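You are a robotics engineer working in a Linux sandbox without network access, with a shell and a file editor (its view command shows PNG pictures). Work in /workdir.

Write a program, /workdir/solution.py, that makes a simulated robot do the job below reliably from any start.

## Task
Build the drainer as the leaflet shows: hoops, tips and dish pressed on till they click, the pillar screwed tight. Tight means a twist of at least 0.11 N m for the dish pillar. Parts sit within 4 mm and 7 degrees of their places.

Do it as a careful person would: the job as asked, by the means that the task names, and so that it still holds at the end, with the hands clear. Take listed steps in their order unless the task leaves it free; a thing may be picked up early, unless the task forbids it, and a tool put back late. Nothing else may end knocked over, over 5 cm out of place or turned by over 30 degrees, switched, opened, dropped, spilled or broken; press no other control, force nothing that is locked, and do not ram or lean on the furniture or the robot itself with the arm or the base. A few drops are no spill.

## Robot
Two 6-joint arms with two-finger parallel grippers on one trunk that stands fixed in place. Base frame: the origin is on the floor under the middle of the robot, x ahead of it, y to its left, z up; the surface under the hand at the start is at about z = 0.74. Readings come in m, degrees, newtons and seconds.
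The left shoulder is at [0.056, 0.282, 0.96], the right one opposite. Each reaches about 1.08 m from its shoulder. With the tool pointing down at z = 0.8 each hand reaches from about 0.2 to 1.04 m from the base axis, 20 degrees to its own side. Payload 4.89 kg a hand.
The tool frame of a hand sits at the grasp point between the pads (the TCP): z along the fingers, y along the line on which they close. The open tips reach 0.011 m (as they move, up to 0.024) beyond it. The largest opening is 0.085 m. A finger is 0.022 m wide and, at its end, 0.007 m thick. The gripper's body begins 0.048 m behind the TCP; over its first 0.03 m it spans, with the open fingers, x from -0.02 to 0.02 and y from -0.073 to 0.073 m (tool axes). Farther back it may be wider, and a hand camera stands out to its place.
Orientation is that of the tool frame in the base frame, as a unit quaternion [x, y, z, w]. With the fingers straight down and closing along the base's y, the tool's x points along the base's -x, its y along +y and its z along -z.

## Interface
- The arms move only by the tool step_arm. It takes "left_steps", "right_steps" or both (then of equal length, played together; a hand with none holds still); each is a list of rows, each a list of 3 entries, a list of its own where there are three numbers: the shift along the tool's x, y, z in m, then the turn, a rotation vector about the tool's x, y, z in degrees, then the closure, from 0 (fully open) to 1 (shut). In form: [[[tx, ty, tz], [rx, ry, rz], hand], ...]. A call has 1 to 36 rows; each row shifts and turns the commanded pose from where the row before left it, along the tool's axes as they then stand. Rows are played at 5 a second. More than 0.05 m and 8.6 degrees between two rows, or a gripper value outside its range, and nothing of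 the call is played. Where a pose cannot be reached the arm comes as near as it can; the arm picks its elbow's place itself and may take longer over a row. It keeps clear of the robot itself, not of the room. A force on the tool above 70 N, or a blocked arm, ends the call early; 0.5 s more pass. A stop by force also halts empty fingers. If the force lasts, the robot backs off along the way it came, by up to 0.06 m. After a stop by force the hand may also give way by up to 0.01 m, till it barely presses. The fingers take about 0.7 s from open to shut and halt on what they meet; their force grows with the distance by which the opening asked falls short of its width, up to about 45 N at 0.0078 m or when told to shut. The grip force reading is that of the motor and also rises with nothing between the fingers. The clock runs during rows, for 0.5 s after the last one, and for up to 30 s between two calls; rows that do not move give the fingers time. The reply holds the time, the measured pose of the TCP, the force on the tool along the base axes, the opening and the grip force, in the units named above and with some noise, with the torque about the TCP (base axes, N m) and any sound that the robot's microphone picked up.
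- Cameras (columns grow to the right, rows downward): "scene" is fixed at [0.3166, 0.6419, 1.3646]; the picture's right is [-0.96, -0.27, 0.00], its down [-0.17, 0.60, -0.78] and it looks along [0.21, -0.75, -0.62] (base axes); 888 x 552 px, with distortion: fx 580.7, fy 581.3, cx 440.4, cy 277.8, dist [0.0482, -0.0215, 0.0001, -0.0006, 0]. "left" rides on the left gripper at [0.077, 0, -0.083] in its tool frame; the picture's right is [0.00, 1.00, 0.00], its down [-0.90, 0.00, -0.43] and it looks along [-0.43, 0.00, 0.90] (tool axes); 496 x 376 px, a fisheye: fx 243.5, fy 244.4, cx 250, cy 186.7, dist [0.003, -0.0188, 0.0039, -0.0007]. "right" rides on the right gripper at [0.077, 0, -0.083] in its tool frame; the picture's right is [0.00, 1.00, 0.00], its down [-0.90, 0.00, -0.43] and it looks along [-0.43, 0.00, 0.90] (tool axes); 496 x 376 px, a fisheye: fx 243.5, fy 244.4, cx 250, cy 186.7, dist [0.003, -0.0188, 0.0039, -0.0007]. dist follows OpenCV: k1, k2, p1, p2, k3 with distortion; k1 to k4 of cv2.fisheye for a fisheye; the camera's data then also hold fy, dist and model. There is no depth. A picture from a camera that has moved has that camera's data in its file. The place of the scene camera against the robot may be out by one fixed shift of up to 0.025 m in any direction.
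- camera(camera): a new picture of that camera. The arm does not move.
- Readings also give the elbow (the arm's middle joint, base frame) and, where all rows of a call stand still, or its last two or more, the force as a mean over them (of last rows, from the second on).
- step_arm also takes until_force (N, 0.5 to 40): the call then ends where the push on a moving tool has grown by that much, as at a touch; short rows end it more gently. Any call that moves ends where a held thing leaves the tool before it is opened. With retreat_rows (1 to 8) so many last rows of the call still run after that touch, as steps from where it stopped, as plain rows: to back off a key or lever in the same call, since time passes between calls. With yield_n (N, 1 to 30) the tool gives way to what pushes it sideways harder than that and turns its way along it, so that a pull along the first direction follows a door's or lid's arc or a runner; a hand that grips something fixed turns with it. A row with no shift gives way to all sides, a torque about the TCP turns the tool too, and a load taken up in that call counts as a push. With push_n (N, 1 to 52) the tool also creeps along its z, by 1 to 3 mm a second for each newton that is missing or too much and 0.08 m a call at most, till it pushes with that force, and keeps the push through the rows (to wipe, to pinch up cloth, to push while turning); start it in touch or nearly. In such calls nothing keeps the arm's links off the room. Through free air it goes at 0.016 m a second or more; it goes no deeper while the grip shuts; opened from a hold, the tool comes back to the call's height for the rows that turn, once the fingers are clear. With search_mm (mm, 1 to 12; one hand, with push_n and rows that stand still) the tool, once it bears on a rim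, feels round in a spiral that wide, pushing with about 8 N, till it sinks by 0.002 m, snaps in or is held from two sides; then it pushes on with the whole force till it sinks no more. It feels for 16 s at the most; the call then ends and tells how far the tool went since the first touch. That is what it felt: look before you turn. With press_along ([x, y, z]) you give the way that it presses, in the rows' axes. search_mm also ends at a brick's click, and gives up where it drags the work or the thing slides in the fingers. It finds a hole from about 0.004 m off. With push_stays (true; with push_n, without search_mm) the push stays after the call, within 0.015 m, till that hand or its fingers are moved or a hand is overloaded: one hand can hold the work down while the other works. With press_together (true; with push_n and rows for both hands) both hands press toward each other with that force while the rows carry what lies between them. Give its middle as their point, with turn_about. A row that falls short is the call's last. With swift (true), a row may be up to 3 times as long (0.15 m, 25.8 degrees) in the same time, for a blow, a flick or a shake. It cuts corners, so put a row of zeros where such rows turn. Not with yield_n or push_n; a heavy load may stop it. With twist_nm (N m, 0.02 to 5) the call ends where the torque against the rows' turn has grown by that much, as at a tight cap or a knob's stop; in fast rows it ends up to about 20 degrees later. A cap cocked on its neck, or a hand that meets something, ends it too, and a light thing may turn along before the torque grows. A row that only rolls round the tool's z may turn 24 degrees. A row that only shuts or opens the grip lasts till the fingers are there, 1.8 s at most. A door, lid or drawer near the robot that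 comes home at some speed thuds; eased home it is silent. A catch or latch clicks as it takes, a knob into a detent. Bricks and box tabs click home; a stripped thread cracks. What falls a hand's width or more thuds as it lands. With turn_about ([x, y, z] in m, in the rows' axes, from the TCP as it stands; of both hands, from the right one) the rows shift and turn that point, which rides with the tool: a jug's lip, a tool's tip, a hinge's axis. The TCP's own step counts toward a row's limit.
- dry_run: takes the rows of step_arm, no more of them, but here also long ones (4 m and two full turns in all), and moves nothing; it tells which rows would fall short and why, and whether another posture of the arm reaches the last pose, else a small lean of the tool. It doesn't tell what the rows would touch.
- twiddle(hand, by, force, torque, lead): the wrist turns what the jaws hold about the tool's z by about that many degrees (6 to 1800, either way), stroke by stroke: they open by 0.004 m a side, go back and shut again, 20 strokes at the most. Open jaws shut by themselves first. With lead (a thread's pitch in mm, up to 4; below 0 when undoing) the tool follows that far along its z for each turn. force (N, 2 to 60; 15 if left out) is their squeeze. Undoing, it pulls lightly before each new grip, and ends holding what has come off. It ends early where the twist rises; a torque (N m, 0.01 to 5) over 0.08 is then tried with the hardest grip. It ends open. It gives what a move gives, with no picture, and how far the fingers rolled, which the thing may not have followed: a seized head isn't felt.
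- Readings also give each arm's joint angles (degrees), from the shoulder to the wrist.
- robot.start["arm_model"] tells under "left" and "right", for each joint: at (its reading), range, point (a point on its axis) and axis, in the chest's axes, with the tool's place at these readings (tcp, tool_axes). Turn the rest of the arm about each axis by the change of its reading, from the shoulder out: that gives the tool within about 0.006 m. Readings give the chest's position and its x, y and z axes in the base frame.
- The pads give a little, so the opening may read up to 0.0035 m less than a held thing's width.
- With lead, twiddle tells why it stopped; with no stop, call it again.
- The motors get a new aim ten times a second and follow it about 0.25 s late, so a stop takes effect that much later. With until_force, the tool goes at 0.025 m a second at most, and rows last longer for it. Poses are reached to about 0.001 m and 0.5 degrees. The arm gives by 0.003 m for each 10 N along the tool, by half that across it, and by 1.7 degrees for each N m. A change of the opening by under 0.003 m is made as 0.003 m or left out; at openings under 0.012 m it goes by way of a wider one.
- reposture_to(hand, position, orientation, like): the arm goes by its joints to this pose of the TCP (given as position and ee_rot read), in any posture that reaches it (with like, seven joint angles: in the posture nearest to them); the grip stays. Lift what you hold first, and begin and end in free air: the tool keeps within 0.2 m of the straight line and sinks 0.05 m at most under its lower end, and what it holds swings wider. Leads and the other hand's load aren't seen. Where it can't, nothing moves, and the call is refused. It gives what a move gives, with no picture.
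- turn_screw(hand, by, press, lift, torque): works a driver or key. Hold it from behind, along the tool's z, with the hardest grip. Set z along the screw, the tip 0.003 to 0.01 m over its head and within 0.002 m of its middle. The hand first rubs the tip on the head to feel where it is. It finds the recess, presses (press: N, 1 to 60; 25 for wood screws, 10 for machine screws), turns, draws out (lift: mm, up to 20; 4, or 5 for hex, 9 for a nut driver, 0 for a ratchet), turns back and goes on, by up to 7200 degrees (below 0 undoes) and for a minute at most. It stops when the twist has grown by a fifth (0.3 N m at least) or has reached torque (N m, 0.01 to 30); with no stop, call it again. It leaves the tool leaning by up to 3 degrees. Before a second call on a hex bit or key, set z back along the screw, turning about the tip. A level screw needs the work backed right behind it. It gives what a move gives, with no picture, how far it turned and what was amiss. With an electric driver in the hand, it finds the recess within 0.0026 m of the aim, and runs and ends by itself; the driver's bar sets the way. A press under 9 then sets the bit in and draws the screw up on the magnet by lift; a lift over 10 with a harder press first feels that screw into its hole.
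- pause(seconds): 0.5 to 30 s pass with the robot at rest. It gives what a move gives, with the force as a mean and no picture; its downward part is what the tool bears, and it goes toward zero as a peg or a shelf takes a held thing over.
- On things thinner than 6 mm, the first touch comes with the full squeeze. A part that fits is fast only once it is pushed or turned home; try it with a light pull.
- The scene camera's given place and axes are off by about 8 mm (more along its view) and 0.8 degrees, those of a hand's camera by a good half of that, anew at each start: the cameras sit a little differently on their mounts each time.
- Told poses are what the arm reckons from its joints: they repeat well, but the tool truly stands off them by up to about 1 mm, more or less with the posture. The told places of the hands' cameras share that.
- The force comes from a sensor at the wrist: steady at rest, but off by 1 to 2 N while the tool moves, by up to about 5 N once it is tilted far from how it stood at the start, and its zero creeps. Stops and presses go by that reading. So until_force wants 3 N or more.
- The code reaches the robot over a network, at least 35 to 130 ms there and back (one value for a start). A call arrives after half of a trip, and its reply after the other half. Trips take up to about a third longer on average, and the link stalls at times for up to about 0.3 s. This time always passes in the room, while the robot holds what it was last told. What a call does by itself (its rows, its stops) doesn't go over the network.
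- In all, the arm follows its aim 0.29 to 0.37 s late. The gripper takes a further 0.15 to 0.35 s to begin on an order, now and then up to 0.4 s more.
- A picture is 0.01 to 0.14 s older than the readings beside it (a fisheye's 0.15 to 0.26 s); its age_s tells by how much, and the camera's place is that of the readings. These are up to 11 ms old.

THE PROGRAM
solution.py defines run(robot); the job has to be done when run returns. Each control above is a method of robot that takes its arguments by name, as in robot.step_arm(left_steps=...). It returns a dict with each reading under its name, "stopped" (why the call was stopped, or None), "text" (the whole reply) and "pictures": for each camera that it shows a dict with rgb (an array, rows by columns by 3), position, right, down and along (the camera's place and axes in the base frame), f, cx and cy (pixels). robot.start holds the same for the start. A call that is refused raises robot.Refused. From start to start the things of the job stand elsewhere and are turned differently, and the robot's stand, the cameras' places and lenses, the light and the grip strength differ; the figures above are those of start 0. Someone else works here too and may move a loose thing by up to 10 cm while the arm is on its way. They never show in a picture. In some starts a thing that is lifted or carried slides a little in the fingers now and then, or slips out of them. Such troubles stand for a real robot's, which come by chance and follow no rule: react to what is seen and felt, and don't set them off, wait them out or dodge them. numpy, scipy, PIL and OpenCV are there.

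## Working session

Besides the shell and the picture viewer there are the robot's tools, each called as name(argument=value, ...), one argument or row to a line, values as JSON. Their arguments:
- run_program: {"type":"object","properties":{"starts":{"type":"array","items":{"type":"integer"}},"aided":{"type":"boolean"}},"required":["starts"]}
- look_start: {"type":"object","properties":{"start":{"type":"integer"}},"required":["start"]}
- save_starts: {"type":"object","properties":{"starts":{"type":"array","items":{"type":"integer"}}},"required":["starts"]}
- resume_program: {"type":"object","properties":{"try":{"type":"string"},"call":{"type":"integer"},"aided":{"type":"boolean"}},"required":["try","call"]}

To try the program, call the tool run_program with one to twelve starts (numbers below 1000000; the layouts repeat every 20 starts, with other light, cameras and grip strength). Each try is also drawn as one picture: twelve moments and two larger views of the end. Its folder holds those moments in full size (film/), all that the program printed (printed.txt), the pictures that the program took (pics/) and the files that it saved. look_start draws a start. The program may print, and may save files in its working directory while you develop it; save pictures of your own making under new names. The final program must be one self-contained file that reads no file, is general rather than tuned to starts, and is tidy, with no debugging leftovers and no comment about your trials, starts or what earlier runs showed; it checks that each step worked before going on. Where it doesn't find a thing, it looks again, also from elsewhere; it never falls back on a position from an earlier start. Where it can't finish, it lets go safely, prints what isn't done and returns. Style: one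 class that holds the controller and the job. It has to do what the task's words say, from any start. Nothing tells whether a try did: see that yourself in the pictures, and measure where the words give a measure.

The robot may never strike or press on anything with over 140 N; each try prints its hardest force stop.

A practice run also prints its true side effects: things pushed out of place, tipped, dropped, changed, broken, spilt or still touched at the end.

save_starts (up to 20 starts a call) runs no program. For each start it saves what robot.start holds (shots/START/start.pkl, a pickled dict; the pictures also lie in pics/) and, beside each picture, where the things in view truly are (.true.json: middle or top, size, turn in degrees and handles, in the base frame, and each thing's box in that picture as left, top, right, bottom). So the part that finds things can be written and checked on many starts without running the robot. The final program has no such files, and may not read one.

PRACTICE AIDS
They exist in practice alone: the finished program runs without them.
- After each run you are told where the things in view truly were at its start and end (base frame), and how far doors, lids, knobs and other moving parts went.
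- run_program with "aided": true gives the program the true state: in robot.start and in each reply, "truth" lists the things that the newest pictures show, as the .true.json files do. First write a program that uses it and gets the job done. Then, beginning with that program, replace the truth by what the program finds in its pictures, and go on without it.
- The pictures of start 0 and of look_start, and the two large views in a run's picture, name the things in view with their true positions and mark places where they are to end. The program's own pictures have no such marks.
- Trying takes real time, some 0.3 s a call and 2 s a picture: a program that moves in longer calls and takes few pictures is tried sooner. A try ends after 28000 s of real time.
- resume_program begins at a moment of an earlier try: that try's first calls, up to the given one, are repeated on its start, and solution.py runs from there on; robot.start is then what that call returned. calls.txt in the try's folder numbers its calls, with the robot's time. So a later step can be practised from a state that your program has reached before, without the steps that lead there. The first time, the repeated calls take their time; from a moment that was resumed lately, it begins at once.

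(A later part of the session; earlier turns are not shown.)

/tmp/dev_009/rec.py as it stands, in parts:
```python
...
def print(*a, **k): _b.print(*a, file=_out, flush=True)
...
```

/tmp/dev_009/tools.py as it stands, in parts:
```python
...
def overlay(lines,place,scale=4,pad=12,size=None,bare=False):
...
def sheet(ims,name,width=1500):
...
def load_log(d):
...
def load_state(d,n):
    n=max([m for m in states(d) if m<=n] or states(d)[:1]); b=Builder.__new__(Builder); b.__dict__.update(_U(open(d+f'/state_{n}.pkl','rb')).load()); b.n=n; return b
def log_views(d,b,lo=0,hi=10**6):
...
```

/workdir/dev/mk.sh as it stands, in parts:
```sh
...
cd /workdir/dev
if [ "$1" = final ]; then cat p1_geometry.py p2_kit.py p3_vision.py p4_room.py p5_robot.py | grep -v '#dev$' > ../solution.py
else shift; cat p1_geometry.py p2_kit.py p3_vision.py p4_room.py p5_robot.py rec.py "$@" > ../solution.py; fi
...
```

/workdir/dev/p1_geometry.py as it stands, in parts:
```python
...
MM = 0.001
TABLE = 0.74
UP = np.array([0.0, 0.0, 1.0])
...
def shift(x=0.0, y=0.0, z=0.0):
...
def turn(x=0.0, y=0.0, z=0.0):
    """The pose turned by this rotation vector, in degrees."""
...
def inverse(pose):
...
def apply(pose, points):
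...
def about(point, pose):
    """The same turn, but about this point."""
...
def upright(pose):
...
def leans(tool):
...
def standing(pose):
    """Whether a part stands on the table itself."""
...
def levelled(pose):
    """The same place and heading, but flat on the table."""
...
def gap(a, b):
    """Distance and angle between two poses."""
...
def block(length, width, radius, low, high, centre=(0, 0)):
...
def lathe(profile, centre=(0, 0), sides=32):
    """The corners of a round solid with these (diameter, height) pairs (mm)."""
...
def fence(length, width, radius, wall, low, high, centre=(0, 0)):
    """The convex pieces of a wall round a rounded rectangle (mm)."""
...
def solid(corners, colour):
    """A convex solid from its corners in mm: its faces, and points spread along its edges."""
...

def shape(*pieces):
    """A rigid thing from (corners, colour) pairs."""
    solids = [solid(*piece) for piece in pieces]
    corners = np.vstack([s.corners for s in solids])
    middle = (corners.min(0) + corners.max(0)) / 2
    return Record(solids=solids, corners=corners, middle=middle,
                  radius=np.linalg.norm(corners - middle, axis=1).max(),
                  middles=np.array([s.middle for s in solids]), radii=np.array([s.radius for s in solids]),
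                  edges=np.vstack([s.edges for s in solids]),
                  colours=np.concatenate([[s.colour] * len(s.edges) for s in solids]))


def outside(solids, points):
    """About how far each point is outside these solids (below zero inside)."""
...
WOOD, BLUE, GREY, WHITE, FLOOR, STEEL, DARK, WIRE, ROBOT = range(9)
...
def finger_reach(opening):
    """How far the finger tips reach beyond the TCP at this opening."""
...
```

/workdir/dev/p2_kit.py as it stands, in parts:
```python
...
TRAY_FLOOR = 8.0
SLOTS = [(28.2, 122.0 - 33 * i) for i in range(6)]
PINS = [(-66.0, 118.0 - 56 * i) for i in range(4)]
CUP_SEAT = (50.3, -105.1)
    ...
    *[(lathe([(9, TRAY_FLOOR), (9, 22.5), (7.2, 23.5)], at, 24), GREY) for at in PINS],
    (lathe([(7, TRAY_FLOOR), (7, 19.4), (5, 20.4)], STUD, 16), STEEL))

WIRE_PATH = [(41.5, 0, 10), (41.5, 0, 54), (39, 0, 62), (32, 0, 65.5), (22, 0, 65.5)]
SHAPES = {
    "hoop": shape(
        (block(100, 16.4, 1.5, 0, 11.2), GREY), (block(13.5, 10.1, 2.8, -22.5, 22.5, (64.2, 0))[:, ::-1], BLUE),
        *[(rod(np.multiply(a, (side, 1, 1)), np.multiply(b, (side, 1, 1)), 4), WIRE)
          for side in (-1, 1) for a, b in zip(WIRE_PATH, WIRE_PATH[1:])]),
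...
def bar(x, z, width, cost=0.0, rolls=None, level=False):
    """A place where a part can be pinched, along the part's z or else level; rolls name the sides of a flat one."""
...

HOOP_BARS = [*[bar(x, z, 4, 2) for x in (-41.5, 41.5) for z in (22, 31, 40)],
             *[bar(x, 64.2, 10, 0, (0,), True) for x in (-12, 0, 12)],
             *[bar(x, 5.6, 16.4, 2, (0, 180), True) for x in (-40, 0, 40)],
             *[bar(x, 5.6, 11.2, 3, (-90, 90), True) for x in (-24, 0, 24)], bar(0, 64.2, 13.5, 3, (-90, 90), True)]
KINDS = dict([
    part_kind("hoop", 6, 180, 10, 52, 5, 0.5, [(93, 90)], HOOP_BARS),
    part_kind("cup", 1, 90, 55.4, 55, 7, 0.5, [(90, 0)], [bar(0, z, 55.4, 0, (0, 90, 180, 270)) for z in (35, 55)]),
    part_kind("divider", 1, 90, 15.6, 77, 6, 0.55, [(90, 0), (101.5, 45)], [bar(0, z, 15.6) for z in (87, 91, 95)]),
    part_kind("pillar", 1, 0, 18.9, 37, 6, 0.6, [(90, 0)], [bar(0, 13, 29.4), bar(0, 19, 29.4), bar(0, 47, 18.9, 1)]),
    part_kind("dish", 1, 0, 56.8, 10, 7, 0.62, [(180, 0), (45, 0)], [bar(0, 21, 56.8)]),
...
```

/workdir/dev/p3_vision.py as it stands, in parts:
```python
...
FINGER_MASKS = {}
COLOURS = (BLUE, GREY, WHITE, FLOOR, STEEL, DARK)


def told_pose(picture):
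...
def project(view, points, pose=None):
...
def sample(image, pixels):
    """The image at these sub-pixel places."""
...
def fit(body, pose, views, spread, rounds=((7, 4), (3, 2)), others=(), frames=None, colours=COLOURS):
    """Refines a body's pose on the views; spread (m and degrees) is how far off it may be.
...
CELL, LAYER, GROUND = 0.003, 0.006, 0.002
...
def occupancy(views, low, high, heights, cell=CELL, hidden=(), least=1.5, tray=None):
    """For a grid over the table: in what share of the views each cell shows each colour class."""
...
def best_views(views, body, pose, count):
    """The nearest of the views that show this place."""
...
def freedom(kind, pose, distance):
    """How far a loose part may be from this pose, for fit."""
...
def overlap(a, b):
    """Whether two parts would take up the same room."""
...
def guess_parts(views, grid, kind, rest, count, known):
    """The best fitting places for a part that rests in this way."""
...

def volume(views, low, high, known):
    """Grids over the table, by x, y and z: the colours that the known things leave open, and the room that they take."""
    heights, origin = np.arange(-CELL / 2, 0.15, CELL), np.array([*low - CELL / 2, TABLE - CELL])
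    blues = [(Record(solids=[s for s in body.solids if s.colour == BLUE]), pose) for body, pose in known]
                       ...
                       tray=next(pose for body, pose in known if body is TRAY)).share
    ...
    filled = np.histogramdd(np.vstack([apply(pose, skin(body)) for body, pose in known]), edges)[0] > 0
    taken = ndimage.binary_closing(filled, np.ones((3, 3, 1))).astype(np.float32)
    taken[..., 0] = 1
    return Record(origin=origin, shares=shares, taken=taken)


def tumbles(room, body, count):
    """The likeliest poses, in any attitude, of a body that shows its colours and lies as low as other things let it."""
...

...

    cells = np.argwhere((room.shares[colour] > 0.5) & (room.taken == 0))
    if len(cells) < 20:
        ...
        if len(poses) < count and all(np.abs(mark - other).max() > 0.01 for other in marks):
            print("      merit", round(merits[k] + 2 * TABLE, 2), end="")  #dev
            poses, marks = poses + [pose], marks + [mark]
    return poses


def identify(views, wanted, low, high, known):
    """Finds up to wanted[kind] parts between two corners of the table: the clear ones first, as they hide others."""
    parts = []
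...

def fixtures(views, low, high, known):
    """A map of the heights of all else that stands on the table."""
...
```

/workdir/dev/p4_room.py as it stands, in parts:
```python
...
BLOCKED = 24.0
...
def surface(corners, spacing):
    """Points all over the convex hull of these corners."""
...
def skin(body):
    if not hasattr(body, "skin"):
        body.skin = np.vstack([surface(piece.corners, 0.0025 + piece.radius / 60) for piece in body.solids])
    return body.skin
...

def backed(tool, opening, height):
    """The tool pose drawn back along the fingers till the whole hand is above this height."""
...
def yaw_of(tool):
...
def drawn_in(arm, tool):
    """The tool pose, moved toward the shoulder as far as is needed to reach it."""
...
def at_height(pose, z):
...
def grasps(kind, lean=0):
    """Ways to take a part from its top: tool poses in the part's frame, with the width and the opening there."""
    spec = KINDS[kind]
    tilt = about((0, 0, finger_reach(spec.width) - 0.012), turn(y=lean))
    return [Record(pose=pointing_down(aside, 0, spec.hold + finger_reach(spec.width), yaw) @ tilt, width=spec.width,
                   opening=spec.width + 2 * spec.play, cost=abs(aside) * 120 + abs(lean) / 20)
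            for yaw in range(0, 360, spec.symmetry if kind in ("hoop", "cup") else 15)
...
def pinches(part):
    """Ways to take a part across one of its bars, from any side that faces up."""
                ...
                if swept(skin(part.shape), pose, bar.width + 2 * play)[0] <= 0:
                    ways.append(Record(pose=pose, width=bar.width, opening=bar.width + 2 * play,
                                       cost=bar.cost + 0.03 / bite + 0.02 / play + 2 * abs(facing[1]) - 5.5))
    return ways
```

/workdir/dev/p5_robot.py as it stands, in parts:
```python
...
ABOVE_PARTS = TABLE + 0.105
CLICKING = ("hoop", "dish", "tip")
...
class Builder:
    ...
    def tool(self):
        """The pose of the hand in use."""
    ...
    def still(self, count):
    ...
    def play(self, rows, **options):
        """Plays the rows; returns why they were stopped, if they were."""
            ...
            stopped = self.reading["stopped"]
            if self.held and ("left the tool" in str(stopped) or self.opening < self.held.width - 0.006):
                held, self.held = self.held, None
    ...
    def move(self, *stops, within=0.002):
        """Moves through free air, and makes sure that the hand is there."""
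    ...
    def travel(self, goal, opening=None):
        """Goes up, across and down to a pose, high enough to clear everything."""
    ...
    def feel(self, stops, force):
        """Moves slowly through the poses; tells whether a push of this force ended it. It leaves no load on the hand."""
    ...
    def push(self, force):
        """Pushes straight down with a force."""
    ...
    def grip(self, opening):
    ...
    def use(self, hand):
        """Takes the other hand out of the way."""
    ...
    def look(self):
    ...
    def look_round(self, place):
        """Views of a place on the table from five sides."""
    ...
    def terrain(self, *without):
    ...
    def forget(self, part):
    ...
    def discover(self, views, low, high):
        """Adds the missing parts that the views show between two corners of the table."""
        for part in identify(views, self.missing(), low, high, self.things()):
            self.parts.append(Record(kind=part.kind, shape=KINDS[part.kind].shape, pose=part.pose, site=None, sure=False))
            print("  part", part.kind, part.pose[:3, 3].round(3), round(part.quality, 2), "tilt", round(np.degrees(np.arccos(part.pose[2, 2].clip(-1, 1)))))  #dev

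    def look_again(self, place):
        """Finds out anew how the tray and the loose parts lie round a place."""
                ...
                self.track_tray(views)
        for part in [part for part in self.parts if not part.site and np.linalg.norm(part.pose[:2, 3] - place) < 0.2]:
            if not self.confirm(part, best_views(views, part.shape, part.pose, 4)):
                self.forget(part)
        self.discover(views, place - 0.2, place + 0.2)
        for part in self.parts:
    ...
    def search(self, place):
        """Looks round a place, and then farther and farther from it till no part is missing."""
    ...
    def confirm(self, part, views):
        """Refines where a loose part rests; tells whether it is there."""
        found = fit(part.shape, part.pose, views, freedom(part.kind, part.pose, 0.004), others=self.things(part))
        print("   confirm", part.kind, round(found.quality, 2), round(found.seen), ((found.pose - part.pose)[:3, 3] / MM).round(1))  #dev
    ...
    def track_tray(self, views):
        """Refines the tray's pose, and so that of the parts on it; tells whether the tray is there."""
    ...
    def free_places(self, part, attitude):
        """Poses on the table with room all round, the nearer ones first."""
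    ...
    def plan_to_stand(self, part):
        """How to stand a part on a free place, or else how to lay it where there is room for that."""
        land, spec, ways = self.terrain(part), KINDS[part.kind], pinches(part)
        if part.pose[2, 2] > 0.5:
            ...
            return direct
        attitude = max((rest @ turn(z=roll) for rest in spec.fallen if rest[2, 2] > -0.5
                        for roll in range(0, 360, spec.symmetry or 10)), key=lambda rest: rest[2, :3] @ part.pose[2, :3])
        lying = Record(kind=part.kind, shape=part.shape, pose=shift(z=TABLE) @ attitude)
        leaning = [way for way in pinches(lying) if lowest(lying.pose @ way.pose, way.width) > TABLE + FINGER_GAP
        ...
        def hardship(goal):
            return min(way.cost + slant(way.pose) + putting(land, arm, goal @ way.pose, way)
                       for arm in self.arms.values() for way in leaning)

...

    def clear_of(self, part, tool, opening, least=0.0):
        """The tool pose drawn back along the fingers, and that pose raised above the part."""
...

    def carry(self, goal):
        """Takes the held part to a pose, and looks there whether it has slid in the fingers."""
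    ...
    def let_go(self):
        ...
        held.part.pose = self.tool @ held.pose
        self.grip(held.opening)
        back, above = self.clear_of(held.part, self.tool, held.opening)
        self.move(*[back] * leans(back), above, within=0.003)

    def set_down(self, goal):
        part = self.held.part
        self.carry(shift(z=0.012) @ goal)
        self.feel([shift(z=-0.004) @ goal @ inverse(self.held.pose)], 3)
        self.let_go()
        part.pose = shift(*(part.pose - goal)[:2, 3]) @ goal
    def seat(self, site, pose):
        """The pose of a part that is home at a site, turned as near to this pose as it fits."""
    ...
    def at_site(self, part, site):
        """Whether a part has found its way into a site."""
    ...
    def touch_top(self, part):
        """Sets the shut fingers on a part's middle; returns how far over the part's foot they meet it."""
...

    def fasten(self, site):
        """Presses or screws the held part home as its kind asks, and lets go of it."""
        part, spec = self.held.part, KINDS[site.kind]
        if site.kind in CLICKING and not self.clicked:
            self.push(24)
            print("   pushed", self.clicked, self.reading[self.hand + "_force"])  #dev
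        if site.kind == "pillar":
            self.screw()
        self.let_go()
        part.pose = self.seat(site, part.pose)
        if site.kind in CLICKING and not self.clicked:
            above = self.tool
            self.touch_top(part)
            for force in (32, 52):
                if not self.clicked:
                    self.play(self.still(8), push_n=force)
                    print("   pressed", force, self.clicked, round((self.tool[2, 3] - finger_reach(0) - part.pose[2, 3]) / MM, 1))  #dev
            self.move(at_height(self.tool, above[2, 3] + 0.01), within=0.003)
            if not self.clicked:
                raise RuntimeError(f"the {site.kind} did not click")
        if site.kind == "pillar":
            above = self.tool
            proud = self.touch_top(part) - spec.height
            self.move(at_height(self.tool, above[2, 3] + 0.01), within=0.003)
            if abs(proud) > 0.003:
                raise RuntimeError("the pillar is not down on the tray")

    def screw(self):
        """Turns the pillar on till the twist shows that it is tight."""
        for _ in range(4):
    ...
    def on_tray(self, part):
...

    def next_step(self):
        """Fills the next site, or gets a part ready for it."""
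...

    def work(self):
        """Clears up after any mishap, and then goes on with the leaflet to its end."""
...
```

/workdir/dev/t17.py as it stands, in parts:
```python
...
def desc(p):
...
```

```bash
cd /workdir/dev; python - <<'EOF'
def sub(a,b):
    global s
    assert s.count(a)==1,(s.count(a),a)
    s=s.replace(a,b)
s=open('p2_kit.py').read()
sub('''WIRE_PATH = [(41.5, 0, 10), (41.5, 0, 54), (39, 0, 62), (32, 0, 65.5), (22, 0, 65.5)]''','''SLEEVE = 64.2
WIRE_PATH = [(40, 0, 10), (40, 0, 51.8), (38.3, 0, 58), (33.8, 0, 62.6), (27.5, 0, SLEEVE), (22, 0, SLEEVE)]''')
sub('(64.2, 0))[:, ::-1]','(SLEEVE, 0))[:, ::-1]')
sub('(side, 1, 1)), 4), WIRE)','(side, 1, 1)), 4.2), WIRE)')
sub('for x in (-41.5, 41.5) for z in (22, 31, 40)','for x in (-40, 40) for z in (22, 31, 40)')
sub('bar(x, 64.2, 10,','bar(x, SLEEVE, 10,'); sub('bar(0, 64.2, 13.5','bar(0, SLEEVE, 13.5')
open('p2_kit.py','w').write(s)
s=open('p3_vision.py').read()
sub('''COLOURS = (BLUE, GREY, WHITE, FLOOR, STEEL, DARK)
''','''COLOURS = (BLUE, GREY, WHITE, FLOOR, STEEL, DARK)
WHOLE = (*COLOURS, WIRE)
''')
sub('''def volume(views, low, high, known):
    """Grids over the table, by x, y and z: the colours that the known things leave open, and the room that they take."""
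''','''def volume(views, low, high, known, ground):
    """Grids over the table, by x, y and z: the colours that known things don't explain, and the room that is taken."""
''')
sub('''    taken = ndimage.binary_closing(filled, np.ones((3, 3, 1))).astype(np.float32)
    taken[..., 0] = 1
    return Record(origin=origin, shares=shares, taken=taken)
''','''    cells = (np.moveaxis(np.indices(filled.shape[:2]), 0, 2) * CELL + low - ground.low) / GROUND
    under = heights < sample(ground.heights, cells[..., ::-1])[..., None]
    return Record(origin=origin, shares=shares, taken=under | ndimage.binary_closing(filled, np.ones((3, 3, 1))))
''')
sub('''(room.shares[colour] > 0.5) & (room.taken == 0))''','''(room.shares[colour] > 0.5) & ~room.taken)''')
sub('''            print("      merit", round(merits[k] + 2 * TABLE, 2), end="")  #dev
''','')
a=s.index('def identify('); b=s.index('def fixtures(')
s=s[:a]+'''def clearance(body, pose, things):
    """How far a body is from the table and the (shape, pose) pairs; below zero where it is in them."""
    points = apply(pose, body.edges[:, :3])
    near = [outside(other.solids, apply(inverse(place), points)).min() for other, place in things
            if np.linalg.norm(apply(place, other.middle) - apply(pose, body.middle)) < body.radius + other.radius + 0.01]
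    return min([points[:, 2].min() - TABLE, *near])


def guess_tumbled(views, room, kind, known):
    """The best fitting poses for a part that may have fallen anyhow, also onto the tray or other parts."""
    body = KINDS[kind].shape

    def refit(pose, angle, colours):
        return fit(body, pose, best_views(views, body, pose, 5), [0.003] * 3 + [angle] * 3, ((5, 3), (2.5, 2)),
                   known, colours=colours)

    starts = tumbles(room, body, 12)
    if kind == "hoop" and starts:
        sleeve = max((refit(pose, 5, [BLUE]) for pose in starts), key=lambda found: found.quality).pose
        starts += [sleeve @ about((0, 0, SLEEVE * MM), turn(x=roll)) for roll in range(0, 360, 8)]
    fits = [refit(pose, 4, WHOLE) for pose in starts if -0.007 < clearance(body, pose, known) < 0.015]
    for found in sorted(fits, key=lambda found: -found.quality)[:5]:
        found = refit(found.pose, 2, WHOLE)
        pose = found.pose
        print("      tumbled", kind, round(found.quality, 2), pose[:3, 3].round(4), pose[:3, 2].round(2), round(clearance(body, pose, known) / MM, 1))  #dev
        if -0.004 < clearance(body, pose, known) < 0.006:
            on_table = pose[2, 2] > 0.997 and pose[2, 3] < TABLE + 0.003
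            yield Record(kind=kind, pose=levelled(pose) if on_table else pose, quality=found.quality - 0.05)


def identify(views, wanted, low, high, known, ground):
    """Finds up to wanted[kind] parts between two corners of the table: the clear ones first, as they hide others."""
    parts = []

    def missing(kind):
        return wanted[kind] - sum(part.kind == kind for part in parts)

    for clear, fallen in ((0.75, False), (0.75, True), (0.62, True), (0, True)):
        if not any(map(missing, wanted)):
            break
        things = [*known, *[(KINDS[part.kind].shape, part.pose) for part in parts]]
        grid = occupancy(views, low, high, np.arange(LAYER / 2, 0.1, LAYER), hidden=things)
        guesses = [guess for kind in filter(missing, wanted) for rest in [np.eye(4)] + KINDS[kind].fallen * fallen
                   for guess in guess_parts(views, grid, kind, rest, missing(kind) + 6, things)]
        if ground and clear < 0.75:
            room = volume(views, low, high, things, ground)
            guesses += [guess for kind in filter(missing, wanted) for guess in guess_tumbled(views, room, kind, things)]
        for guess in sorted(guesses, key=lambda guess: -guess.quality):
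            if (guess.quality > max(clear, KINDS[guess.kind].convincing) and missing(guess.kind)
                    and not any(overlap(guess, part) or overlap(part, guess) for part in parts)):
                parts.append(guess)
    return parts


'''+s[b:]
open('p3_vision.py','w').write(s)
s=open('p5_robot.py').read()
sub('identify(views, self.missing(), low, high, self.things())','identify(views, self.missing(), low, high, self.things(), self.ground)')
open('p5_robot.py','w').write(s)
EOF
cat > t18.py <<'EOF'
# finder on real ring pictures: t18.py run:first:last ...
exec(open('/workdir/dev/tools.py').read())
np.set_printoptions(suppress=True,precision=3,linewidth=200)
ims=[]
for a in sys.argv[1:]:
    r,n,m=a.split(':'); n=int(n); m=int(m)
    d='/workdir/runs/'+r; b=load_state(d,n); V=log_views(d,b,n,m)[-5:]; t=time.time(); print(r,[v.n for v in V],b.missing())
    b.look_round=lambda p:V; old=list(b.parts); b.look_again(b.doubts[-1]); print('%.1f s'%(time.time()-t))
    for p in b.parts:
        if not any(p is q for q in old):
            f=fit(p.shape,p.pose,V,[1e-5]*6,((2,),),b.things(p),colours=WHOLE); ims+=overlay(f.lines,lambda l:project(l.view,apply(f.pose,l.points)),size=250)
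if ims: sheet(ims,'/workdir/v/s.png',1250)
EOF
cd ..; python dev/t18.py 007_start1:146:157 007_start3:68:79 009_start4:83:94 009_start12:112:123 | grep -v confirm
```

```text
007_start1 [149, 151, 153, 155, 157] {'hoop': 1}
   tray 0.72 11352 [ 0.07 -0.1  -0.11  0.01 -0.2   0.05]
      tumbled hoop 0.82 [0.655 0.134 0.757] [-0.  0.  1.] 4.2
      tumbled hoop 0.82 [0.655 0.134 0.757] [-0.  0.  1.] 4.2
      tumbled hoop 0.82 [0.655 0.134 0.757] [-0.  0.  1.] 4.2
      tumbled hoop 0.64 [0.657 0.115 0.76 ] [-0.04  0.3   0.95] 5.2
      tumbled hoop 0.58 [0.652 0.154 0.76 ] [ 0.05 -0.31  0.95] 5.3
  part hoop [0.655 0.134 0.757] 0.77 tilt 0
7.0 s
007_start3 [71, 73, 75, 77, 79] {'hoop': 1}
   tray 0.82 14817 [ 0.19 -0.68  0.04 -0.06  0.01 -0.09]
      tumbled hoop 0.85 [0.551 0.115 0.761] [-0.18 -0.98 -0.03] -1.2
      tumbled hoop 0.85 [0.551 0.115 0.761] [-0.18 -0.98 -0.03] -1.2
      tumbled hoop 0.85 [0.551 0.115 0.761] [-0.18 -0.98 -0.03] -1.2
      tumbled hoop 0.85 [0.551 0.115 0.761] [-0.18 -0.98 -0.03] -1.2
      tumbled hoop 0.85 [0.551 0.115 0.761] [-0.18 -0.98 -0.03] -1.2
  part hoop [0.551 0.115 0.761] 0.8 tilt 92
5.6 s
009_start4 [86, 88, 90, 92, 94] {'hoop': 1}
   tray 0.75 15206 [ 0.01 -0.39  0.07  0.21  0.02 -0.02]
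      tumbled hoop 0.86 [ 0.668 -0.045  0.749] [ 0.01 -0.01  1.  ] -1.1
      tumbled hoop 0.85 [ 0.668 -0.045  0.749] [ 0.01 -0.01  1.  ] -1.1
      tumbled hoop 0.84 [ 0.668 -0.045  0.749] [ 0.01 -0.01  1.  ] -1.3
      tumbled hoop 0.68 [ 0.668 -0.027  0.751] [-0.01 -0.31  0.95] -1.2
      tumbled hoop 0.65 [ 0.669 -0.065  0.751] [-0.02  0.3   0.96] -1.6
  part hoop [ 0.668 -0.045  0.749] 0.81 tilt 1
7.3 s
009_start12 [115, 117, 119, 121, 123] {'hoop': 1}
   tray 0.65 11437 [-0.18 -0.13  0.54  0.14 -0.07  0.06]
      tumbled hoop 0.81 [0.617 0.168 0.751] [0.01 0.01 1.  ] -0.8
      tumbled hoop 0.81 [0.617 0.168 0.751] [0.01 0.01 1.  ] -0.8
      tumbled hoop 0.81 [0.618 0.168 0.751] [0.01 0.01 1.  ] -0.8
      tumbled hoop 0.62 [0.618 0.149 0.753] [0.01 0.3  0.95] -2.4
      tumbled hoop 0.6 [0.619 0.188 0.752] [-0.02 -0.31  0.95] -1.1
  part hoop [0.618 0.168 0.751] 0.76 tilt 1
7.3 s
```

```bash
cd /workdir; cat > /tmp/q.py <<'EOF'
exec(open('/workdir/dev/tools.py').read())
np.set_printoptions(suppress=True,precision=3,linewidth=200)
def tray(top,L=107,W=23.2,w=3.3):
    return shape((block(194, 291, 11, 3.5, TRAY_FLOOR), FLOOR),*[(piece, FLOOR) for piece in fence(197.8, 295.3, 13, 3, 3.5, 12.6)],
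    *[(piece, GREY) for at in SLOTS for piece in fence(L, W, 4, w, TRAY_FLOOR, top, at)],
    *[(piece, GREY) for piece in fence(63.4, 63.4, 9.3, 3.3, TRAY_FLOOR, 15.5, CUP_SEAT)],
    *[(lathe([(9, TRAY_FLOOR), (9, 22.5), (7.2, 23.5)], at, 24), GREY) for at in PINS])
D=[]
for r in ('009_start4','009_start10','009_start16'):
    d='/workdir/runs/'+r; b=load_state(d,46); V=[v for v in log_views(d,b,0,46) if v.tool[2,3]<.91]; D.append((b.tray.pose,V))
for top in (11.5,12.5,13.5,14.5,15.5,16.5):
    T=tray(top); print(top,[round(fit(T,p,V,[.001]*3+[.2]*3,((2.5,2),),colours=[GREY]).quality,3) for p,V in D])
EOF
python /tmp/q.py; python dev/show.py runs/009_start10 57:120,120,380,330 runs/009_start16 57:120,120,380,330 runs/009_start4 55:120,120,380,330
```

```text
11.5 [np.float64(0.794), np.float64(0.761), np.float64(0.671)]
12.5 [np.float64(0.781), np.float64(0.746), np.float64(0.649)]
13.5 [np.float64(0.747), np.float64(0.716), np.float64(0.619)]
14.5 [np.float64(0.725), np.float64(0.68), np.float64(0.604)]
15.5 [np.float64(0.704), np.float64(0.66), np.float64(0.594)]
16.5 [np.float64(0.677), np.float64(0.639), np.float64(0.576)]
```

View /workdir/v/s.png

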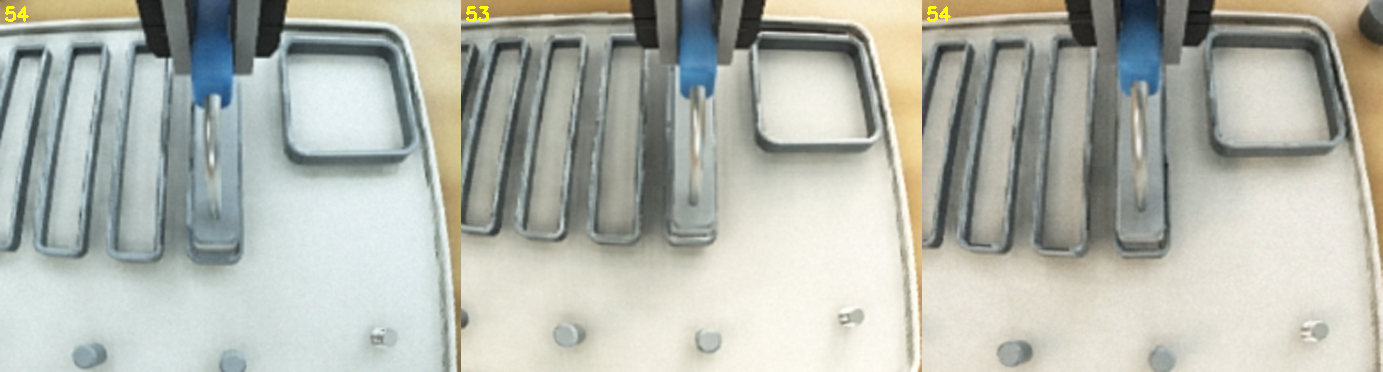

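```bash
cd /workdir; python - <<'EOF'
import glob,re,numpy as np
from collections import defaultdict
D=defaultdict(list)
for f in glob.glob('runs/00[89]_start*/log.txt'):
    kind=None
    for l in open(f):
        w=l.split()
        if not w: continue
        if w[0]=='pick': kind=w[1]; D['cost '+kind].append(float(w[w.index('cost')+1]))
        if w[0]=='seated':
            D['seatq '+kind].append(float(w[1])); D['seen '+kind].append(float(w[2]))
            m=re.search(r'\[(.*)\]',l)
            if m: D['seatz '+kind].append(float(m.group(1).split()[2]))
        if w[0]=='touched': D['touched '+w[1]].append(float(w[2]))
        if w[0]=='pressed': D['pressed '+kind+' '+w[1]+w[2]].append(float(w[3]))
        if w[0]=='confirm': D['confirm '+w[1]].append(float(w[2]))
        if w[0]=='held': D['held '+kind].append(float(w[1]))
for k in sorted(D): print('%-24s'%k,len(D[k]),np.percentile(D[k],[0,5,50,95,100]).round(2))
EOF
python - <<'EOF'
import pickle
exec(open('/workdir/dev/tools.py').read())
start,log=load_log('/workdir/runs/009_start4')
print(log[82][2]['text']); print({k:v for k,v in log[85][2].items() if k!='pictures'})
EOF
grep -h "heard" runs/*/log.txt | sed 's/.*#[0-9]* //; s/} [0-9.]* /} /; s/} None /} /' | cut -c1-90 | sort | uniq -c | sort -rn | head -20
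```

```text
confirm cup              17 [0.08 0.11 0.8  0.88 0.94]
confirm dish             16 [0.89 0.93 0.94 0.94 0.94]
confirm divider          16 [0.94 0.94 0.95 0.96 0.98]
confirm hoop             102 [0.76 0.81 0.92 0.95 0.95]
confirm peg              63 [0.04 0.73 0.85 0.91 0.93]
confirm pillar           35 [0.73 0.76 0.91 0.93 0.96]
confirm tip              64 [0.8  0.84 0.84 0.93 0.94]
cost cup                 16 [0.4  0.48 0.7  0.82 0.9 ]
cost dish                15 [0.1  0.1  0.2  0.66 0.8 ]
cost divider             15 [6.7  6.77 6.9  7.03 7.1 ]
cost hoop                93 [ 0.6   0.6   5.3   6.84 10.5 ]
cost peg                 61 [0.2 0.3 0.5 1.3 3. ]
cost pillar              33 [0.1 0.1 1.9 2.9 8.4]
cost tip                 58 [1.7  1.7  1.9  3.46 6.4 ]
held cup                 19 [0.66 0.77 0.84 0.91 0.92]
held dish                19 [0.38 0.74 0.94 0.94 0.95]
held divider             19 [0.91 0.92 0.94 0.94 0.94]
held hoop                117 [0.27 0.42 0.89 0.92 0.94]
held peg                 75 [0.23 0.39 0.76 0.87 0.91]
held pillar              41 [0.19 0.36 0.72 0.9  0.92]
held tip                 72 [0.41 0.66 0.81 0.82 0.83]
pressed dish 32False     5 [18.4  18.44 18.7  18.86 18.9 ]
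pressed dish 32True      1 [18. 18. 18. 18. 18.]
pressed dish 52True      5 [17.4  17.44 17.7  17.7  17.7 ]
pressed hoop 32True      1 [73.4 73.4 73.4 73.4 73.4]
pressed tip 32True       5 [21.8  21.9  22.4  22.48 22.5 ]
seatq cup                15 [0.8  0.81 0.87 0.92 0.93]
seatq dish               15 [0.8  0.88 0.94 0.95 0.96]
seatq divider            15 [0.66 0.7  0.76 0.86 0.87]
seatq hoop               89 [0.84 0.85 0.91 0.92 0.92]
seatq peg                59 [0.29 0.42 0.64 0.76 0.8 ]
seatq pillar             15 [0.14 0.18 0.53 0.66 0.68]
seatq tip                58 [0.59 0.65 0.85 0.88 0.89]
seatz cup                15 [-1.13 -0.77  0.19  0.62  0.76]
seatz dish               15 [-0.06  0.01  0.47  0.95  1.09]
seatz divider            15 [-0.03  0.01  1.06  1.46  1.56]
seatz hoop               89 [-1.29 -0.88 -0.18  0.41  0.72]
seatz peg                59 [-2.74 -2.57 -1.23 -0.25  0.58]
seatz pillar             15 [-2.82 -2.54 -1.18  0.7   1.02]
seatz tip                58 [-0.95 -0.69  0.09  0.86  1.43]
seen cup                 15 [593.  594.4 619.  652.1 657. ]
seen dish                15 [196.  198.1 288.  312.7 326. ]
seen divider             15 [ 96.   96.  102.  166.9 169. ]
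seen hoop                89 [100. 115. 163. 170. 172.]
seen peg                 59 [138.  140.9 177.  187.  190. ]
seen pillar              15 [127.  128.4 138.  151.6 160. ]
seen tip                 58 [ 54.    67.55  98.   115.6  119.  ]
touched dish             6 [18.9  18.95 19.2  19.53 19.6 ]
touched hoop             1 [74.6 74.6 74.6 74.6 74.6]
touched pillar           15 [64.4  64.47 64.7  65.29 65.5 ]
touched tip              5 [23.5  23.5  23.7  24.06 24.1 ]
time_s: 156.1
left_position: [0.6669, -0.047, 0.8474]
left_ee_rot: [0.004, 1.0, 0.001, 0.001]
left_force: [0.2, 0.5, 0.8]
left_mean force: [0.17, 0.2, 0.3]
left_wrist_torque: [-0.09, 0.01, 0.06]
left_gripper_width: 0.0
left_grip_force: 33.4
left_joint angles: [27.5, 45.1, 0.0, 70.7, 115.8, 90.2, 27.1]
left_elbow: [0.3241, 0.2751, 1.2598]
right_position: [0.3995, -0.5799, 1.0499]
right_ee_rot: [-0.002, 1.0, 0.0, 0.0]
right_force: [0.1, 1.3, 0.0]
right_mean force: [0.21, 1.24, 0.06]
right_wrist_torque: [-0.2, 0.02, 0.0]
right_gripper_width: 0.0851
right_grip_force: 0.1
right_joint angles: [-46.1, -18.5, 0.0, 119.0, 100.4, 90.0, -46.3]
right_elbow: [-0.029, -0.3181, 1.363]
left joints allow a turn about the tool's z of: [200.0, -140.0]
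chest position: [-0.0001, -0.0001, 0.9599]
chest axes: [[1.0, 0.0, 0.0], [0.0, 1.0, 0.0], [0.0, 0.0, 1.0]]
stopped in row 22 (left hand): the held thing left the tool; the commanded pose is now the measured one
{'stopped': None, 'text': 'taken', 'taken': ''}
    150 step_arm {'until_force': 24} ['heard: snap']
      7 step_arm {'push_n': 32} ['heard: snap']
      5 step_arm {'push_n': 52} ['heard: snap']
      4 step_arm {'until_force': 5} ['heard: snap']
      1 step_arm {} ['heard: thud', 'stopped in row 11 (left hand): the held thing left the tool; 
      1 step_arm {'until_force': 11} ['heard: snap']
```

```bash
cd /workdir/dev; python - <<'EOF'
def sub(a,b):
    global s
    assert s.count(a)==1,(s.count(a),a)
    s=s.replace(a,b)
s=open('p1_geometry.py').read()
sub('''def shape(*pieces):
    """A rigid thing from (corners, colour) pairs."""
''','''def shape(*pieces, allowance=()):
    """A rigid thing from (corners, colour) pairs; allowance lists further pieces that only the hands keep clear of."""
''')
sub('''    return Record(solids=solids, corners=corners, middle=middle,
''','''    return Record(solids=solids, allowance=[solid(piece, GREY) for piece in allowance], corners=corners, middle=middle,
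''')
open('p1_geometry.py','w').write(s)
s=open('p2_kit.py').read()
sub('''STUD, 16), STEEL))''','''STUD, 16), STEEL),
    allowance=[piece for at in SLOTS for piece in fence(107, 23.2, 4, 3.3, 12.5, 16, at)])''')
open('p2_kit.py','w').write(s)
s=open('p4_room.py').read()
sub('''        body.skin = np.vstack([surface(piece.corners, 0.0025 + piece.radius / 60) for piece in body.solids])''',
'''        body.skin = np.vstack([surface(s.corners, 0.0025 + s.radius / 60) for s in body.solids + body.allowance])''')
sub('''opening=spec.width + 2 * spec.play, cost=abs(aside) * 120 + abs(lean) / 20)''','''opening=spec.width + 2 * spec.play, slack=0.0025, cost=abs(aside) * 120 + abs(lean) / 20)''')
sub('''                    ways.append(Record(pose=pose, width=bar.width, opening=bar.width + 2 * play,
''','''                    ways.append(Record(pose=pose, width=bar.width, opening=bar.width + 2 * play,
                                       slack=max(bite - 0.002, 0.0025),
''')
sub('''with the width and the opening there."""''','''with the width and the opening there.

    slack is how far short of such a pose the fingers still get a hold."""''')
sub('''def backed(''','''def top_of(part):
    return apply(part.pose, part.shape.corners)[:, 2].max()


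def backed(''')
open('p4_room.py','w').write(s)

s=open('p5_robot.py').read()
sub('''self.opening < self.held.width - 0.006):''','''self.opening < max(self.held.way.width - 0.006, 0.001)):''')
sub('''        for part in [part for part in self.parts if not part.site and np.linalg.norm(part.pose[:2, 3] - place) < 0.2]:
            if not self.confirm(part, best_views(views, part.shape, part.pose, 4)):
                self.forget(part)
''','''        for part in [part for part in self.parts if not part.site]:
            distance = np.linalg.norm(part.pose[:2, 3] - place)
            if distance < 0.1 and not standing(part.pose):
                self.forget(part)
            elif distance < 0.2 and not self.confirm(part, best_views(views, part.shape, part.pose, 4)):
                self.forget(part)
''')
sub('''pose=part.pose, site=None, sure=False))''','''pose=part.pose, site=None,
                                     sure=False, fetched=False))''')
sub('''freedom(part.kind, part.pose, 0.004), others=self.things(part))''','''freedom(part.kind, part.pose, 0.004), others=self.things(part),
                    colours=WHOLE if self.on_tray(part) else COLOURS)''')
a=s.index('    def clear_of('); b=s.index('    def carry(')
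s=s[:a]+'''    def approach(self, plan, height):
        """The pose over this height from which the hand goes along its fingers to the planned grasp."""
        return drawn_in(self.arms[plan.hand], backed(plan.part.pose @ plan.way.pose, plan.way.opening, height))

    def pick(self, plan):
        part, way = plan.part, plan.way
        print("pick", part.kind, plan.hand, part.pose[:3, 3].round(3), "yaw", round(yaw_of(part.pose @ way.pose)), "to", round(yaw_of(plan.goal @ way.pose)), "lean", round(np.degrees(np.arccos(-(part.pose @ way.pose)[2, 2].clip(-1, 1)))), round(np.degrees(np.arccos(-(plan.goal @ way.pose)[2, 2].clip(-1, 1)))), "w", round(way.width / MM), round(way.opening / MM), round(way.slack / MM, 1), "cost", round(plan.cost, 1), "t", self.reading["time_s"])  #dev
        self.use(plan.hand)
        self.travel(self.approach(plan, max(top_of(part) + 0.012, ABOVE_PARTS)), way.opening)
        sure, part.sure = part.sure, False
        if not self.confirm(part, [self.look()]) and not sure:
            raise RuntimeError(f"the {part.kind} is not where it was")
        grasp = part.pose @ way.pose
        above = self.approach(plan, max(top_of(part) + 0.012, ABOVE_PARTS * (leans(grasp) or self.on_tray(part))))
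        if gap(self.tool, above)[0] > 0.012 or np.linalg.norm((self.tool - above)[:2, 3]) > 0.0015:
            self.move(above)
        if self.feel([grasp], 6) and (self.tool - grasp)[2, 3] > way.slack:
            raise RuntimeError(f"the fingers met something beside the {part.kind}")
        self.grip(way.width - 0.009)
        if not max(way.width - 0.005, 0.001) < self.opening < way.width + 0.003:
            print("   opening", self.opening)  #dev
            self.grip(way.opening)
            raise RuntimeError(f"the fingers missed the {part.kind}")
        view = self.look()
        found = fit(part.shape, inverse(view.tool) @ part.pose, [view], [0.0015, 0.001, 0.0005, 0.3, 0.3, 1.0],
                    others=self.things(part), frames=[view.tool])
        print("   held", round(found.quality, 2), round(found.seen), found.seen and (found.step * ([1000] * 3 + [1] * 3)).round(1), self.opening, ((self.tool - grasp)[:3, 3] / MM).round(1))  #dev
        self.held = Record(part=part, way=way, pose=found.pose, view=view)

    def lift_out(self):
        """Lifts the held part gently from where it lies, in case it is caught."""
        for way in (UP, -self.tool[:3, 2]):
            if not self.feel([drawn_in(self.arms[self.hand], shift(*0.04 * way) @ self.tool)], 7):
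                return
        kind = self.held.part.kind
        self.let_go()
        raise RuntimeError(f"the {kind} is caught")

'''+s[b:]
sub('''        self.grip(held.opening)
        back, above = self.clear_of(held.part, self.tool, held.opening)
        self.move(*[back] * leans(back), above, within=0.003)
''','''        self.grip(held.way.opening)
        self.move(backed(self.tool @ shift(z=-0.02), held.way.opening, top_of(held.part) + 0.012), within=0.003)
''')
sub('''        self.carry(shift(z=0.012) @ goal)
        self.feel([shift(z=-0.004) @ goal @ inverse(self.held.pose)], 3)
''','''        self.carry(shift(z=0.016) @ goal)
        self.feel([shift(z=-0.005) @ goal @ inverse(self.held.pose)], 3)
        print("   put", ((self.tool @ self.held.pose - goal)[:3, 3] / MM).round(1))  #dev
''')
a=s.index('    def fasten('); b=s.index('    def screw(')
s=s[:a]+'''    def fasten(self, site):
        """Presses or screws the held part home as its kind asks, and lets go of it."""
        part = self.held.part
        if site.kind in CLICKING and not self.clicked:
            self.push(24)
            print("   pushed", self.clicked, self.reading[self.hand + "_force"])  #dev
        if site.kind == "pillar":
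            self.screw()
        self.let_go()
        part.pose, clear = self.seat(site, part.pose), self.tool[2, 3] + 0.01
        if site.kind == "pillar" or site.kind in CLICKING and not self.clicked:
            proud = self.touch_top(part) - KINDS[site.kind].height
            for force in (32, 52):
                if site.kind in CLICKING and not self.clicked:
                    self.play(self.still(8), push_n=force)
                    print("   pressed", force, self.clicked, round((self.tool[2, 3] - finger_reach(0) - part.pose[2, 3]) / MM, 1))  #dev
            self.move(at_height(self.tool, clear), within=0.003)
            if site.kind == "pillar" and abs(proud) > 0.003:
                raise RuntimeError("the pillar is not down on the tray")

    def shows_home(self, part, site, views):
        """Whether the views show a part at its site."""
        self.track_tray(views)
        found = fit(part.shape, self.seat(site, part.pose), views, [0.0005, 0.0005, 0.002, 0.5, 0.5, 0.5],
                    others=self.things(part))
        print("   seated", round(found.quality, 2), round(found.seen), found.seen and (found.step * ([1000] * 3 + [1] * 3)).round(2))  #dev
        return found.quality > (0.45 if site.kind in CLICKING else 0.25)

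'''+s[b:]
a=s.index('    def next_step('); b=s.index('    def work(')
s=s[:a]+'''    def fill(self, site, plan, landed=False):
        """Puts a part in at a site, unless it has landed there already, fastens it and checks it."""
        part = plan.part
        self.pick(plan)
        if not landed:
            self.clicked = False
            self.bring(site, plan.goal)
        self.fasten(site)
        if site.kind in CLICKING and not self.clicked:
            if not landed:
                raise RuntimeError(f"the {site.kind} did not click")
            print(f"A {site.kind} is pressed down with the full force, but no click was heard.")
        if not (site.kind == "pillar" or self.shows_home(part, site, [self.look()])
                or self.shows_home(part, site, self.look_round(part.pose[:2, 3]))):
            raise RuntimeError(f"the {site.kind} is not to be seen at its place")
        part.pose, part.site, site.part, self.clicked = self.seat(site, part.pose), site, part, False

    def rearrange(self, plan):
        """Takes a part to a free place on the table."""
        self.pick(plan)
        self.lift_out()
        self.set_down(plan.goal)
        plan.part.fetched = upright(plan.goal)

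    def next_step(self):
        """Fills the next site, or gets a part ready for it."""
        sites = [site for site in self.sites if not site.part]
        site, kind, loose = sites[0], sites[0].kind, [part for part in self.parts if not part.site]
        for other, part in product(sites, loose):
            if other.kind == part.kind == kind and self.at_site(part, other):
                plan = self.plan(part, grasps(kind), [part.pose])
                if plan.cost < np.inf:
                    return self.fill(other, plan, landed=True)
        strays = [part for part in loose if self.on_tray(part) or part.kind == kind and not standing(part.pose)]
        aside = cheapest(map(self.plan_to_stand, strays))
        if aside.cost < BLOCKED:
            return self.rearrange(aside)
        ready = [part for part in loose if part.kind == kind and standing(part.pose)]
        goals = [site.host.part.pose @ site.pose @ turn(z=yaw) for yaw in range(0, 360, KINDS[kind].symmetry or 15)]
        direct = cheapest(self.plan(part, grasps(kind), goals) for part in ready)
        if direct.cost >= BLOCKED:
            aside = cheapest([aside, *[self.plan_to_stand(part) for part in ready if not part.fetched]])
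        if min(aside.cost, direct.cost) == np.inf:
            raise RuntimeError(f"no hand can get at a {kind}")
        return self.rearrange(aside) if aside.cost < direct.cost else self.fill(site, direct)

    def free_hand(self):
        """Draws the hand back from where it is, and stands what it holds on the table."""
        if not self.held:
            self.move(drawn_in(self.arms[self.hand], backed(self.tool, self.opening, ABOVE_PARTS)), within=0.01)
            return
        part = self.held.part
        self.move(shift(z=0.03) @ self.tool, within=0.004)
        part.pose = self.tool @ self.held.pose
        way = Record(**{**vars(self.held.way), "pose": inverse(self.held.pose)})
        plan = cheapest(self.plan(part, [way], self.free_places(part, attitude), [self.hand])
                        for attitude in [np.eye(4), *rests(part.kind)])
        if plan.cost == np.inf:
            raise RuntimeError(f"there is no place to put the {part.kind} down")
        self.set_down(plan.goal)

'''+s[b:]
sub('''        attitude = max((rest @ turn(z=roll) for rest in spec.fallen if rest[2, 2] > -0.5
                        for roll in range(0, 360, spec.symmetry or 10)), key=lambda rest: rest[2, :3] @ part.pose[2, :3])
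''','''        attitude = lying_down(part)
''')
sub('''land, spec, ways = self.terrain(part), KINDS[part.kind], pinches(part)''','''land, ways = self.terrain(part), pinches(part)''')
sub('''[np.eye(4), *rests(part.kind)]''','''(np.eye(4), lying_down(part))''')
open('p5_robot.py','w').write(s)
s=open('p4_room.py').read()
s+='''

def lying_down(part):
    """The attitude in which a part lies on its side that is nearest to its present one."""
    spec = KINDS[part.kind]
    rests = [rest @ turn(z=roll) for rest in spec.fallen if rest[2, 2] > -0.5 for roll in range(0, 360, spec.symmetry or 10)]
    return max(rests, key=lambda rest: rest[2, :3] @ part.pose[2, :3])


def cheapest(plans):
    return min(plans, key=lambda plan: plan.cost, default=Record(cost=np.inf))
'''
open('p4_room.py','w').write(s)
s=open('tools.py').read()
s=s.replace("b.n=n; return b","b.n=n\n    for p in b.parts: p.fetched=getattr(p,'fetched',False)\n    return b")
open('tools.py','w').write(s)
EOF
cat > t8.py <<'EOF'
# offline dry test of the planner on logged layouts
__name__='x'
exec(open('/workdir/dev/tools.py').read())
for d in [a for a in sys.argv[1:]]:
    b=load_state(d,0); out=[]; t=time.time()
    def pick(plan): b.cur=plan; T=plan.part.pose@plan.way.pose; out.append('%s%s%.0f'%(plan.part.kind[0],plan.hand[0].upper(),plan.cost)+('(L%d w%.0f/%.0f)'%(np.degrees(np.arccos(-T[2,2].clip(-1,1))),plan.way.width*1e3,plan.way.opening*1e3) if not standing(plan.part.pose) or leans(T) else ''))
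    def set_down(g): b.cur.part.pose=g; out.append('>'+'U'*int(upright(g)))
    def bring(site,goal): b.cur.part.pose=goal; b.clicked=True
    b.pick,b.set_down,b.bring=pick,set_down,bring; b.fasten=lambda s:0; b.lift_out=lambda:0; b.use=lambda h:0; b.look=lambda:0; b.shows_home=lambda *v:True
    _p=print; print=lambda *a,**k: 0
    try:
        while not all(s.part for s in b.sites) and len(out)<50: b.next_step()
    except RuntimeError as e: out.append(str(e))
    print=_p; print(d[5:],round(time.time()-t),' '.join(out),flush=True)
EOF
cd ..; export OMP_NUM_THREADS=1; python dev/t8.py runs/009_start{1,3,4,8,10,11,12,14} > /tmp/a.txt 2>&1 & python dev/t8.py runs/009_start{15,16,17,19} runs/008_start{2,5,6,9}; wait; cat /tmp/a.txt
```

```text
009_start15 10 hR1 hR9 hR8 hL8 hL8 hL14 cR1 dR9 pL1(L46 w29/41) >U pR1 dR0 pR1 pR1 pR1 pR3 tR7 tL6 tL6 tR7
009_start16 3 hL1 hL8 hL8 hL9 hL8 hL9 cR1 dR9 pL2(L46 w19/31) >U pL0 dL0 pR1 pR1 pR1 pL1 tL6 tL6 tL6 tL7
009_start17 3 hR1 hL8 hL8 hL8 hL8 hL8 cR1 dR9 pL2(L45 w29/41) >U pR0 dR1 pR1 pR1 pR1 pR1 tL6 tL6 tL6 tL6
009_start19 5 hL1 hL8 hL8 hL8 hL8 hL8 cL0 dL9 pR1(L0 w29/41) > pL1(L45 w29/41) >U pL0 dL0 pR1 pR1 pR1 pL1 tL6 tL6 tL6 tR7
008_start2 3 hL1 hL8 hL8 hL8 hL8 hL8 cR1 dR9 pR2(L45 w29/41) >U pR1 dL0 pL0 pL0 pL1 tL6 tL6 tL7
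008_start5 3 hL1 hL8 hL8 hL8 hL8 hL8 cR1 dR9 pL5(L30 w29/41) >U pL1 dL0 pL0 pL0 pR1 pR1 tL6 tL6 tL7 tL7
009_start1 11 hL1 hL8 hL8 hL8 hL9 hL8 cR1 dR9 pL2(L46 w29/41) >U pL0 dL0 pL0 pL0 pR1 pR1 tL6 tL6 tL7 tL7
009_start3 3 hL1 hL8 hL8 hL9 hL10 hL8 cR1 dR9 pL2(L46 w29/41) >U pL0 dL0 pL0 pL1 pR1 pR1 tL6 tL6 tL6 tR7
009_start4 3 hL1 hL8 hL8 hL8 hL8 hL8 cR1 dR9 pL4(L60 w29/41) >U pL0 dL0 pR1 pR1 pR1 pR1 tL6 tL6 tR7 tL7
009_start8 3 hL1 hL8 hL8 hL8 hL8 hL8 cR1 dL9 pL4(L46 w19/31) >U pL0 dL0 pL0 pL0 pR1 pR1 tL6 tL6 tL6 tR8
009_start10 4 hL1 hL8 hL8 hL8 hL8 hL8 cR1 dR9 pR1(L1 w29/41) > pR2(L44 w29/41) >U pR1 dL0 pL1 pR1 pR1 pL1 tL6 tL7 tL7 tL8
009_start11 3 hL1 hL8 hL8 hL8 hL10 hL8 cR1 dR9 pR3(L46 w29/41) >U pR0 dL0 pR1 pR1 pR1 pR2 tL7 tL7 tL7 tL8
009_start12 3 hL1 hL8 hL8 hL8 hL8 hL8 cR1 dL8 pL1(L45 w29/41) >U pL0 dL0 pL0 pL0 pL0 pR1 tL6 tR7 tL7 tR8
009_start14 3 hL1 hL8 hL8 hL8 hL8 hL8 cR1 dR9 pR2(L46 w29/41) >U pR1 dL0 pL0 pR1 pR1 pR3 tL6 tL6 tL6 tL11Traceback (most recent call last):
  File "/workdir/dev/t8.py", line 12, in <module>
    while not all(s.part for s in b.sites) and len(out)<50: b.next_step()
                                                            ~~~~~~~~~~~^^
  File "<string>", line 547, in next_step
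  File "<string>", line 239, in cheapest
  File "<string>", line 356, in plan_to_stand
  File "<string>", line 353, in hardship
ValueError: min() iterable argument is empty
```

```bash
cd /workdir; sed -i 's/            return min(way.cost + slant(way.pose) + putting(land, arm, goal @ way.pose, way)/            return min((way.cost + slant(way.pose) + putting(land, arm, goal @ way.pose, way)/; s/                       for arm in self.arms.values() for way in leaning)/                        for arm in self.arms.values() for way in leaning), default=np.inf)/' dev/p5_robot.py; cat > dev/t20.py <<'EOF'
# can each kind be stood up from each of its rests?
exec(open('/workdir/dev/t17.py').read().split("if __name__")[0])
b=load_state('/workdir/runs/009_start4',0); print=lambda *a,**k:0
for kind,spec in KINDS.items():
    part=[p for p in b.parts if p.kind==kind][0]; old=part.pose
    for rest in spec.fallen:
        part.pose=shift(.66,-.36,TABLE)@turn(z=30)@rest; out=[]; keep=b.parts; b.parts=[part]+[p for p in keep if np.linalg.norm(p.pose[:2,3]-(.66,-.36))>.12 and p is not part]
        for k in range(3):
            p=b.plan_to_stand(part); out.append(desc(p))
            if p.cost==np.inf or upright(p.goal): break
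            part.pose=p.goal
        b.parts=keep; _p(kind,round(np.degrees(np.arccos(rest[2,2]))),' | '.join(out))
    part.pose=old
EOF
python dev/t20.py
```

```text
Traceback (most recent call last):
  File "/workdir/dev/t20.py", line 2, in <module>
    exec(open('/workdir/dev/t17.py').read().split("if __name__")[0])
    ~~~~^^^^^^^^^^^^^^^^^^^^^^^^^^^^^^^^^^^^^^^^^^^^^^^^^^^^^^^^^^^^
  File "<string>", line 2
    exec(open('/workdir/dev/drops.py').read().split("
                                                    ^
SyntaxError: unterminated string literal (detected at line 2)
```

```bash
cd /workdir; sed -i '2s/.*/__name__="x"; exec(open("\/workdir\/dev\/t17.py").read())/' dev/t20.py; python dev/t20.py
```

```text
hoop 93 r 9.5 U w4/16 L33>59 wc5.3
cup 90 r 3.1 U w55/67 L29>60 wc0.3
divider 90 r 4.3 U w16/28 L41>60 wc1.3
divider 102 r 0.9 lay w16/28 L3>3 wc0.3 | r 3.0 U w16/28 L41>60 wc0.3
pillar 90 r 3.3 U w29/41 L44>45 wc1.6
dish 180 inf
dish 45 r 0.7 U w57/69 L14>30 wc0.3
peg 95 r 5.8 U w14/26 L35>59 wc1.6
tip 90 inf
```

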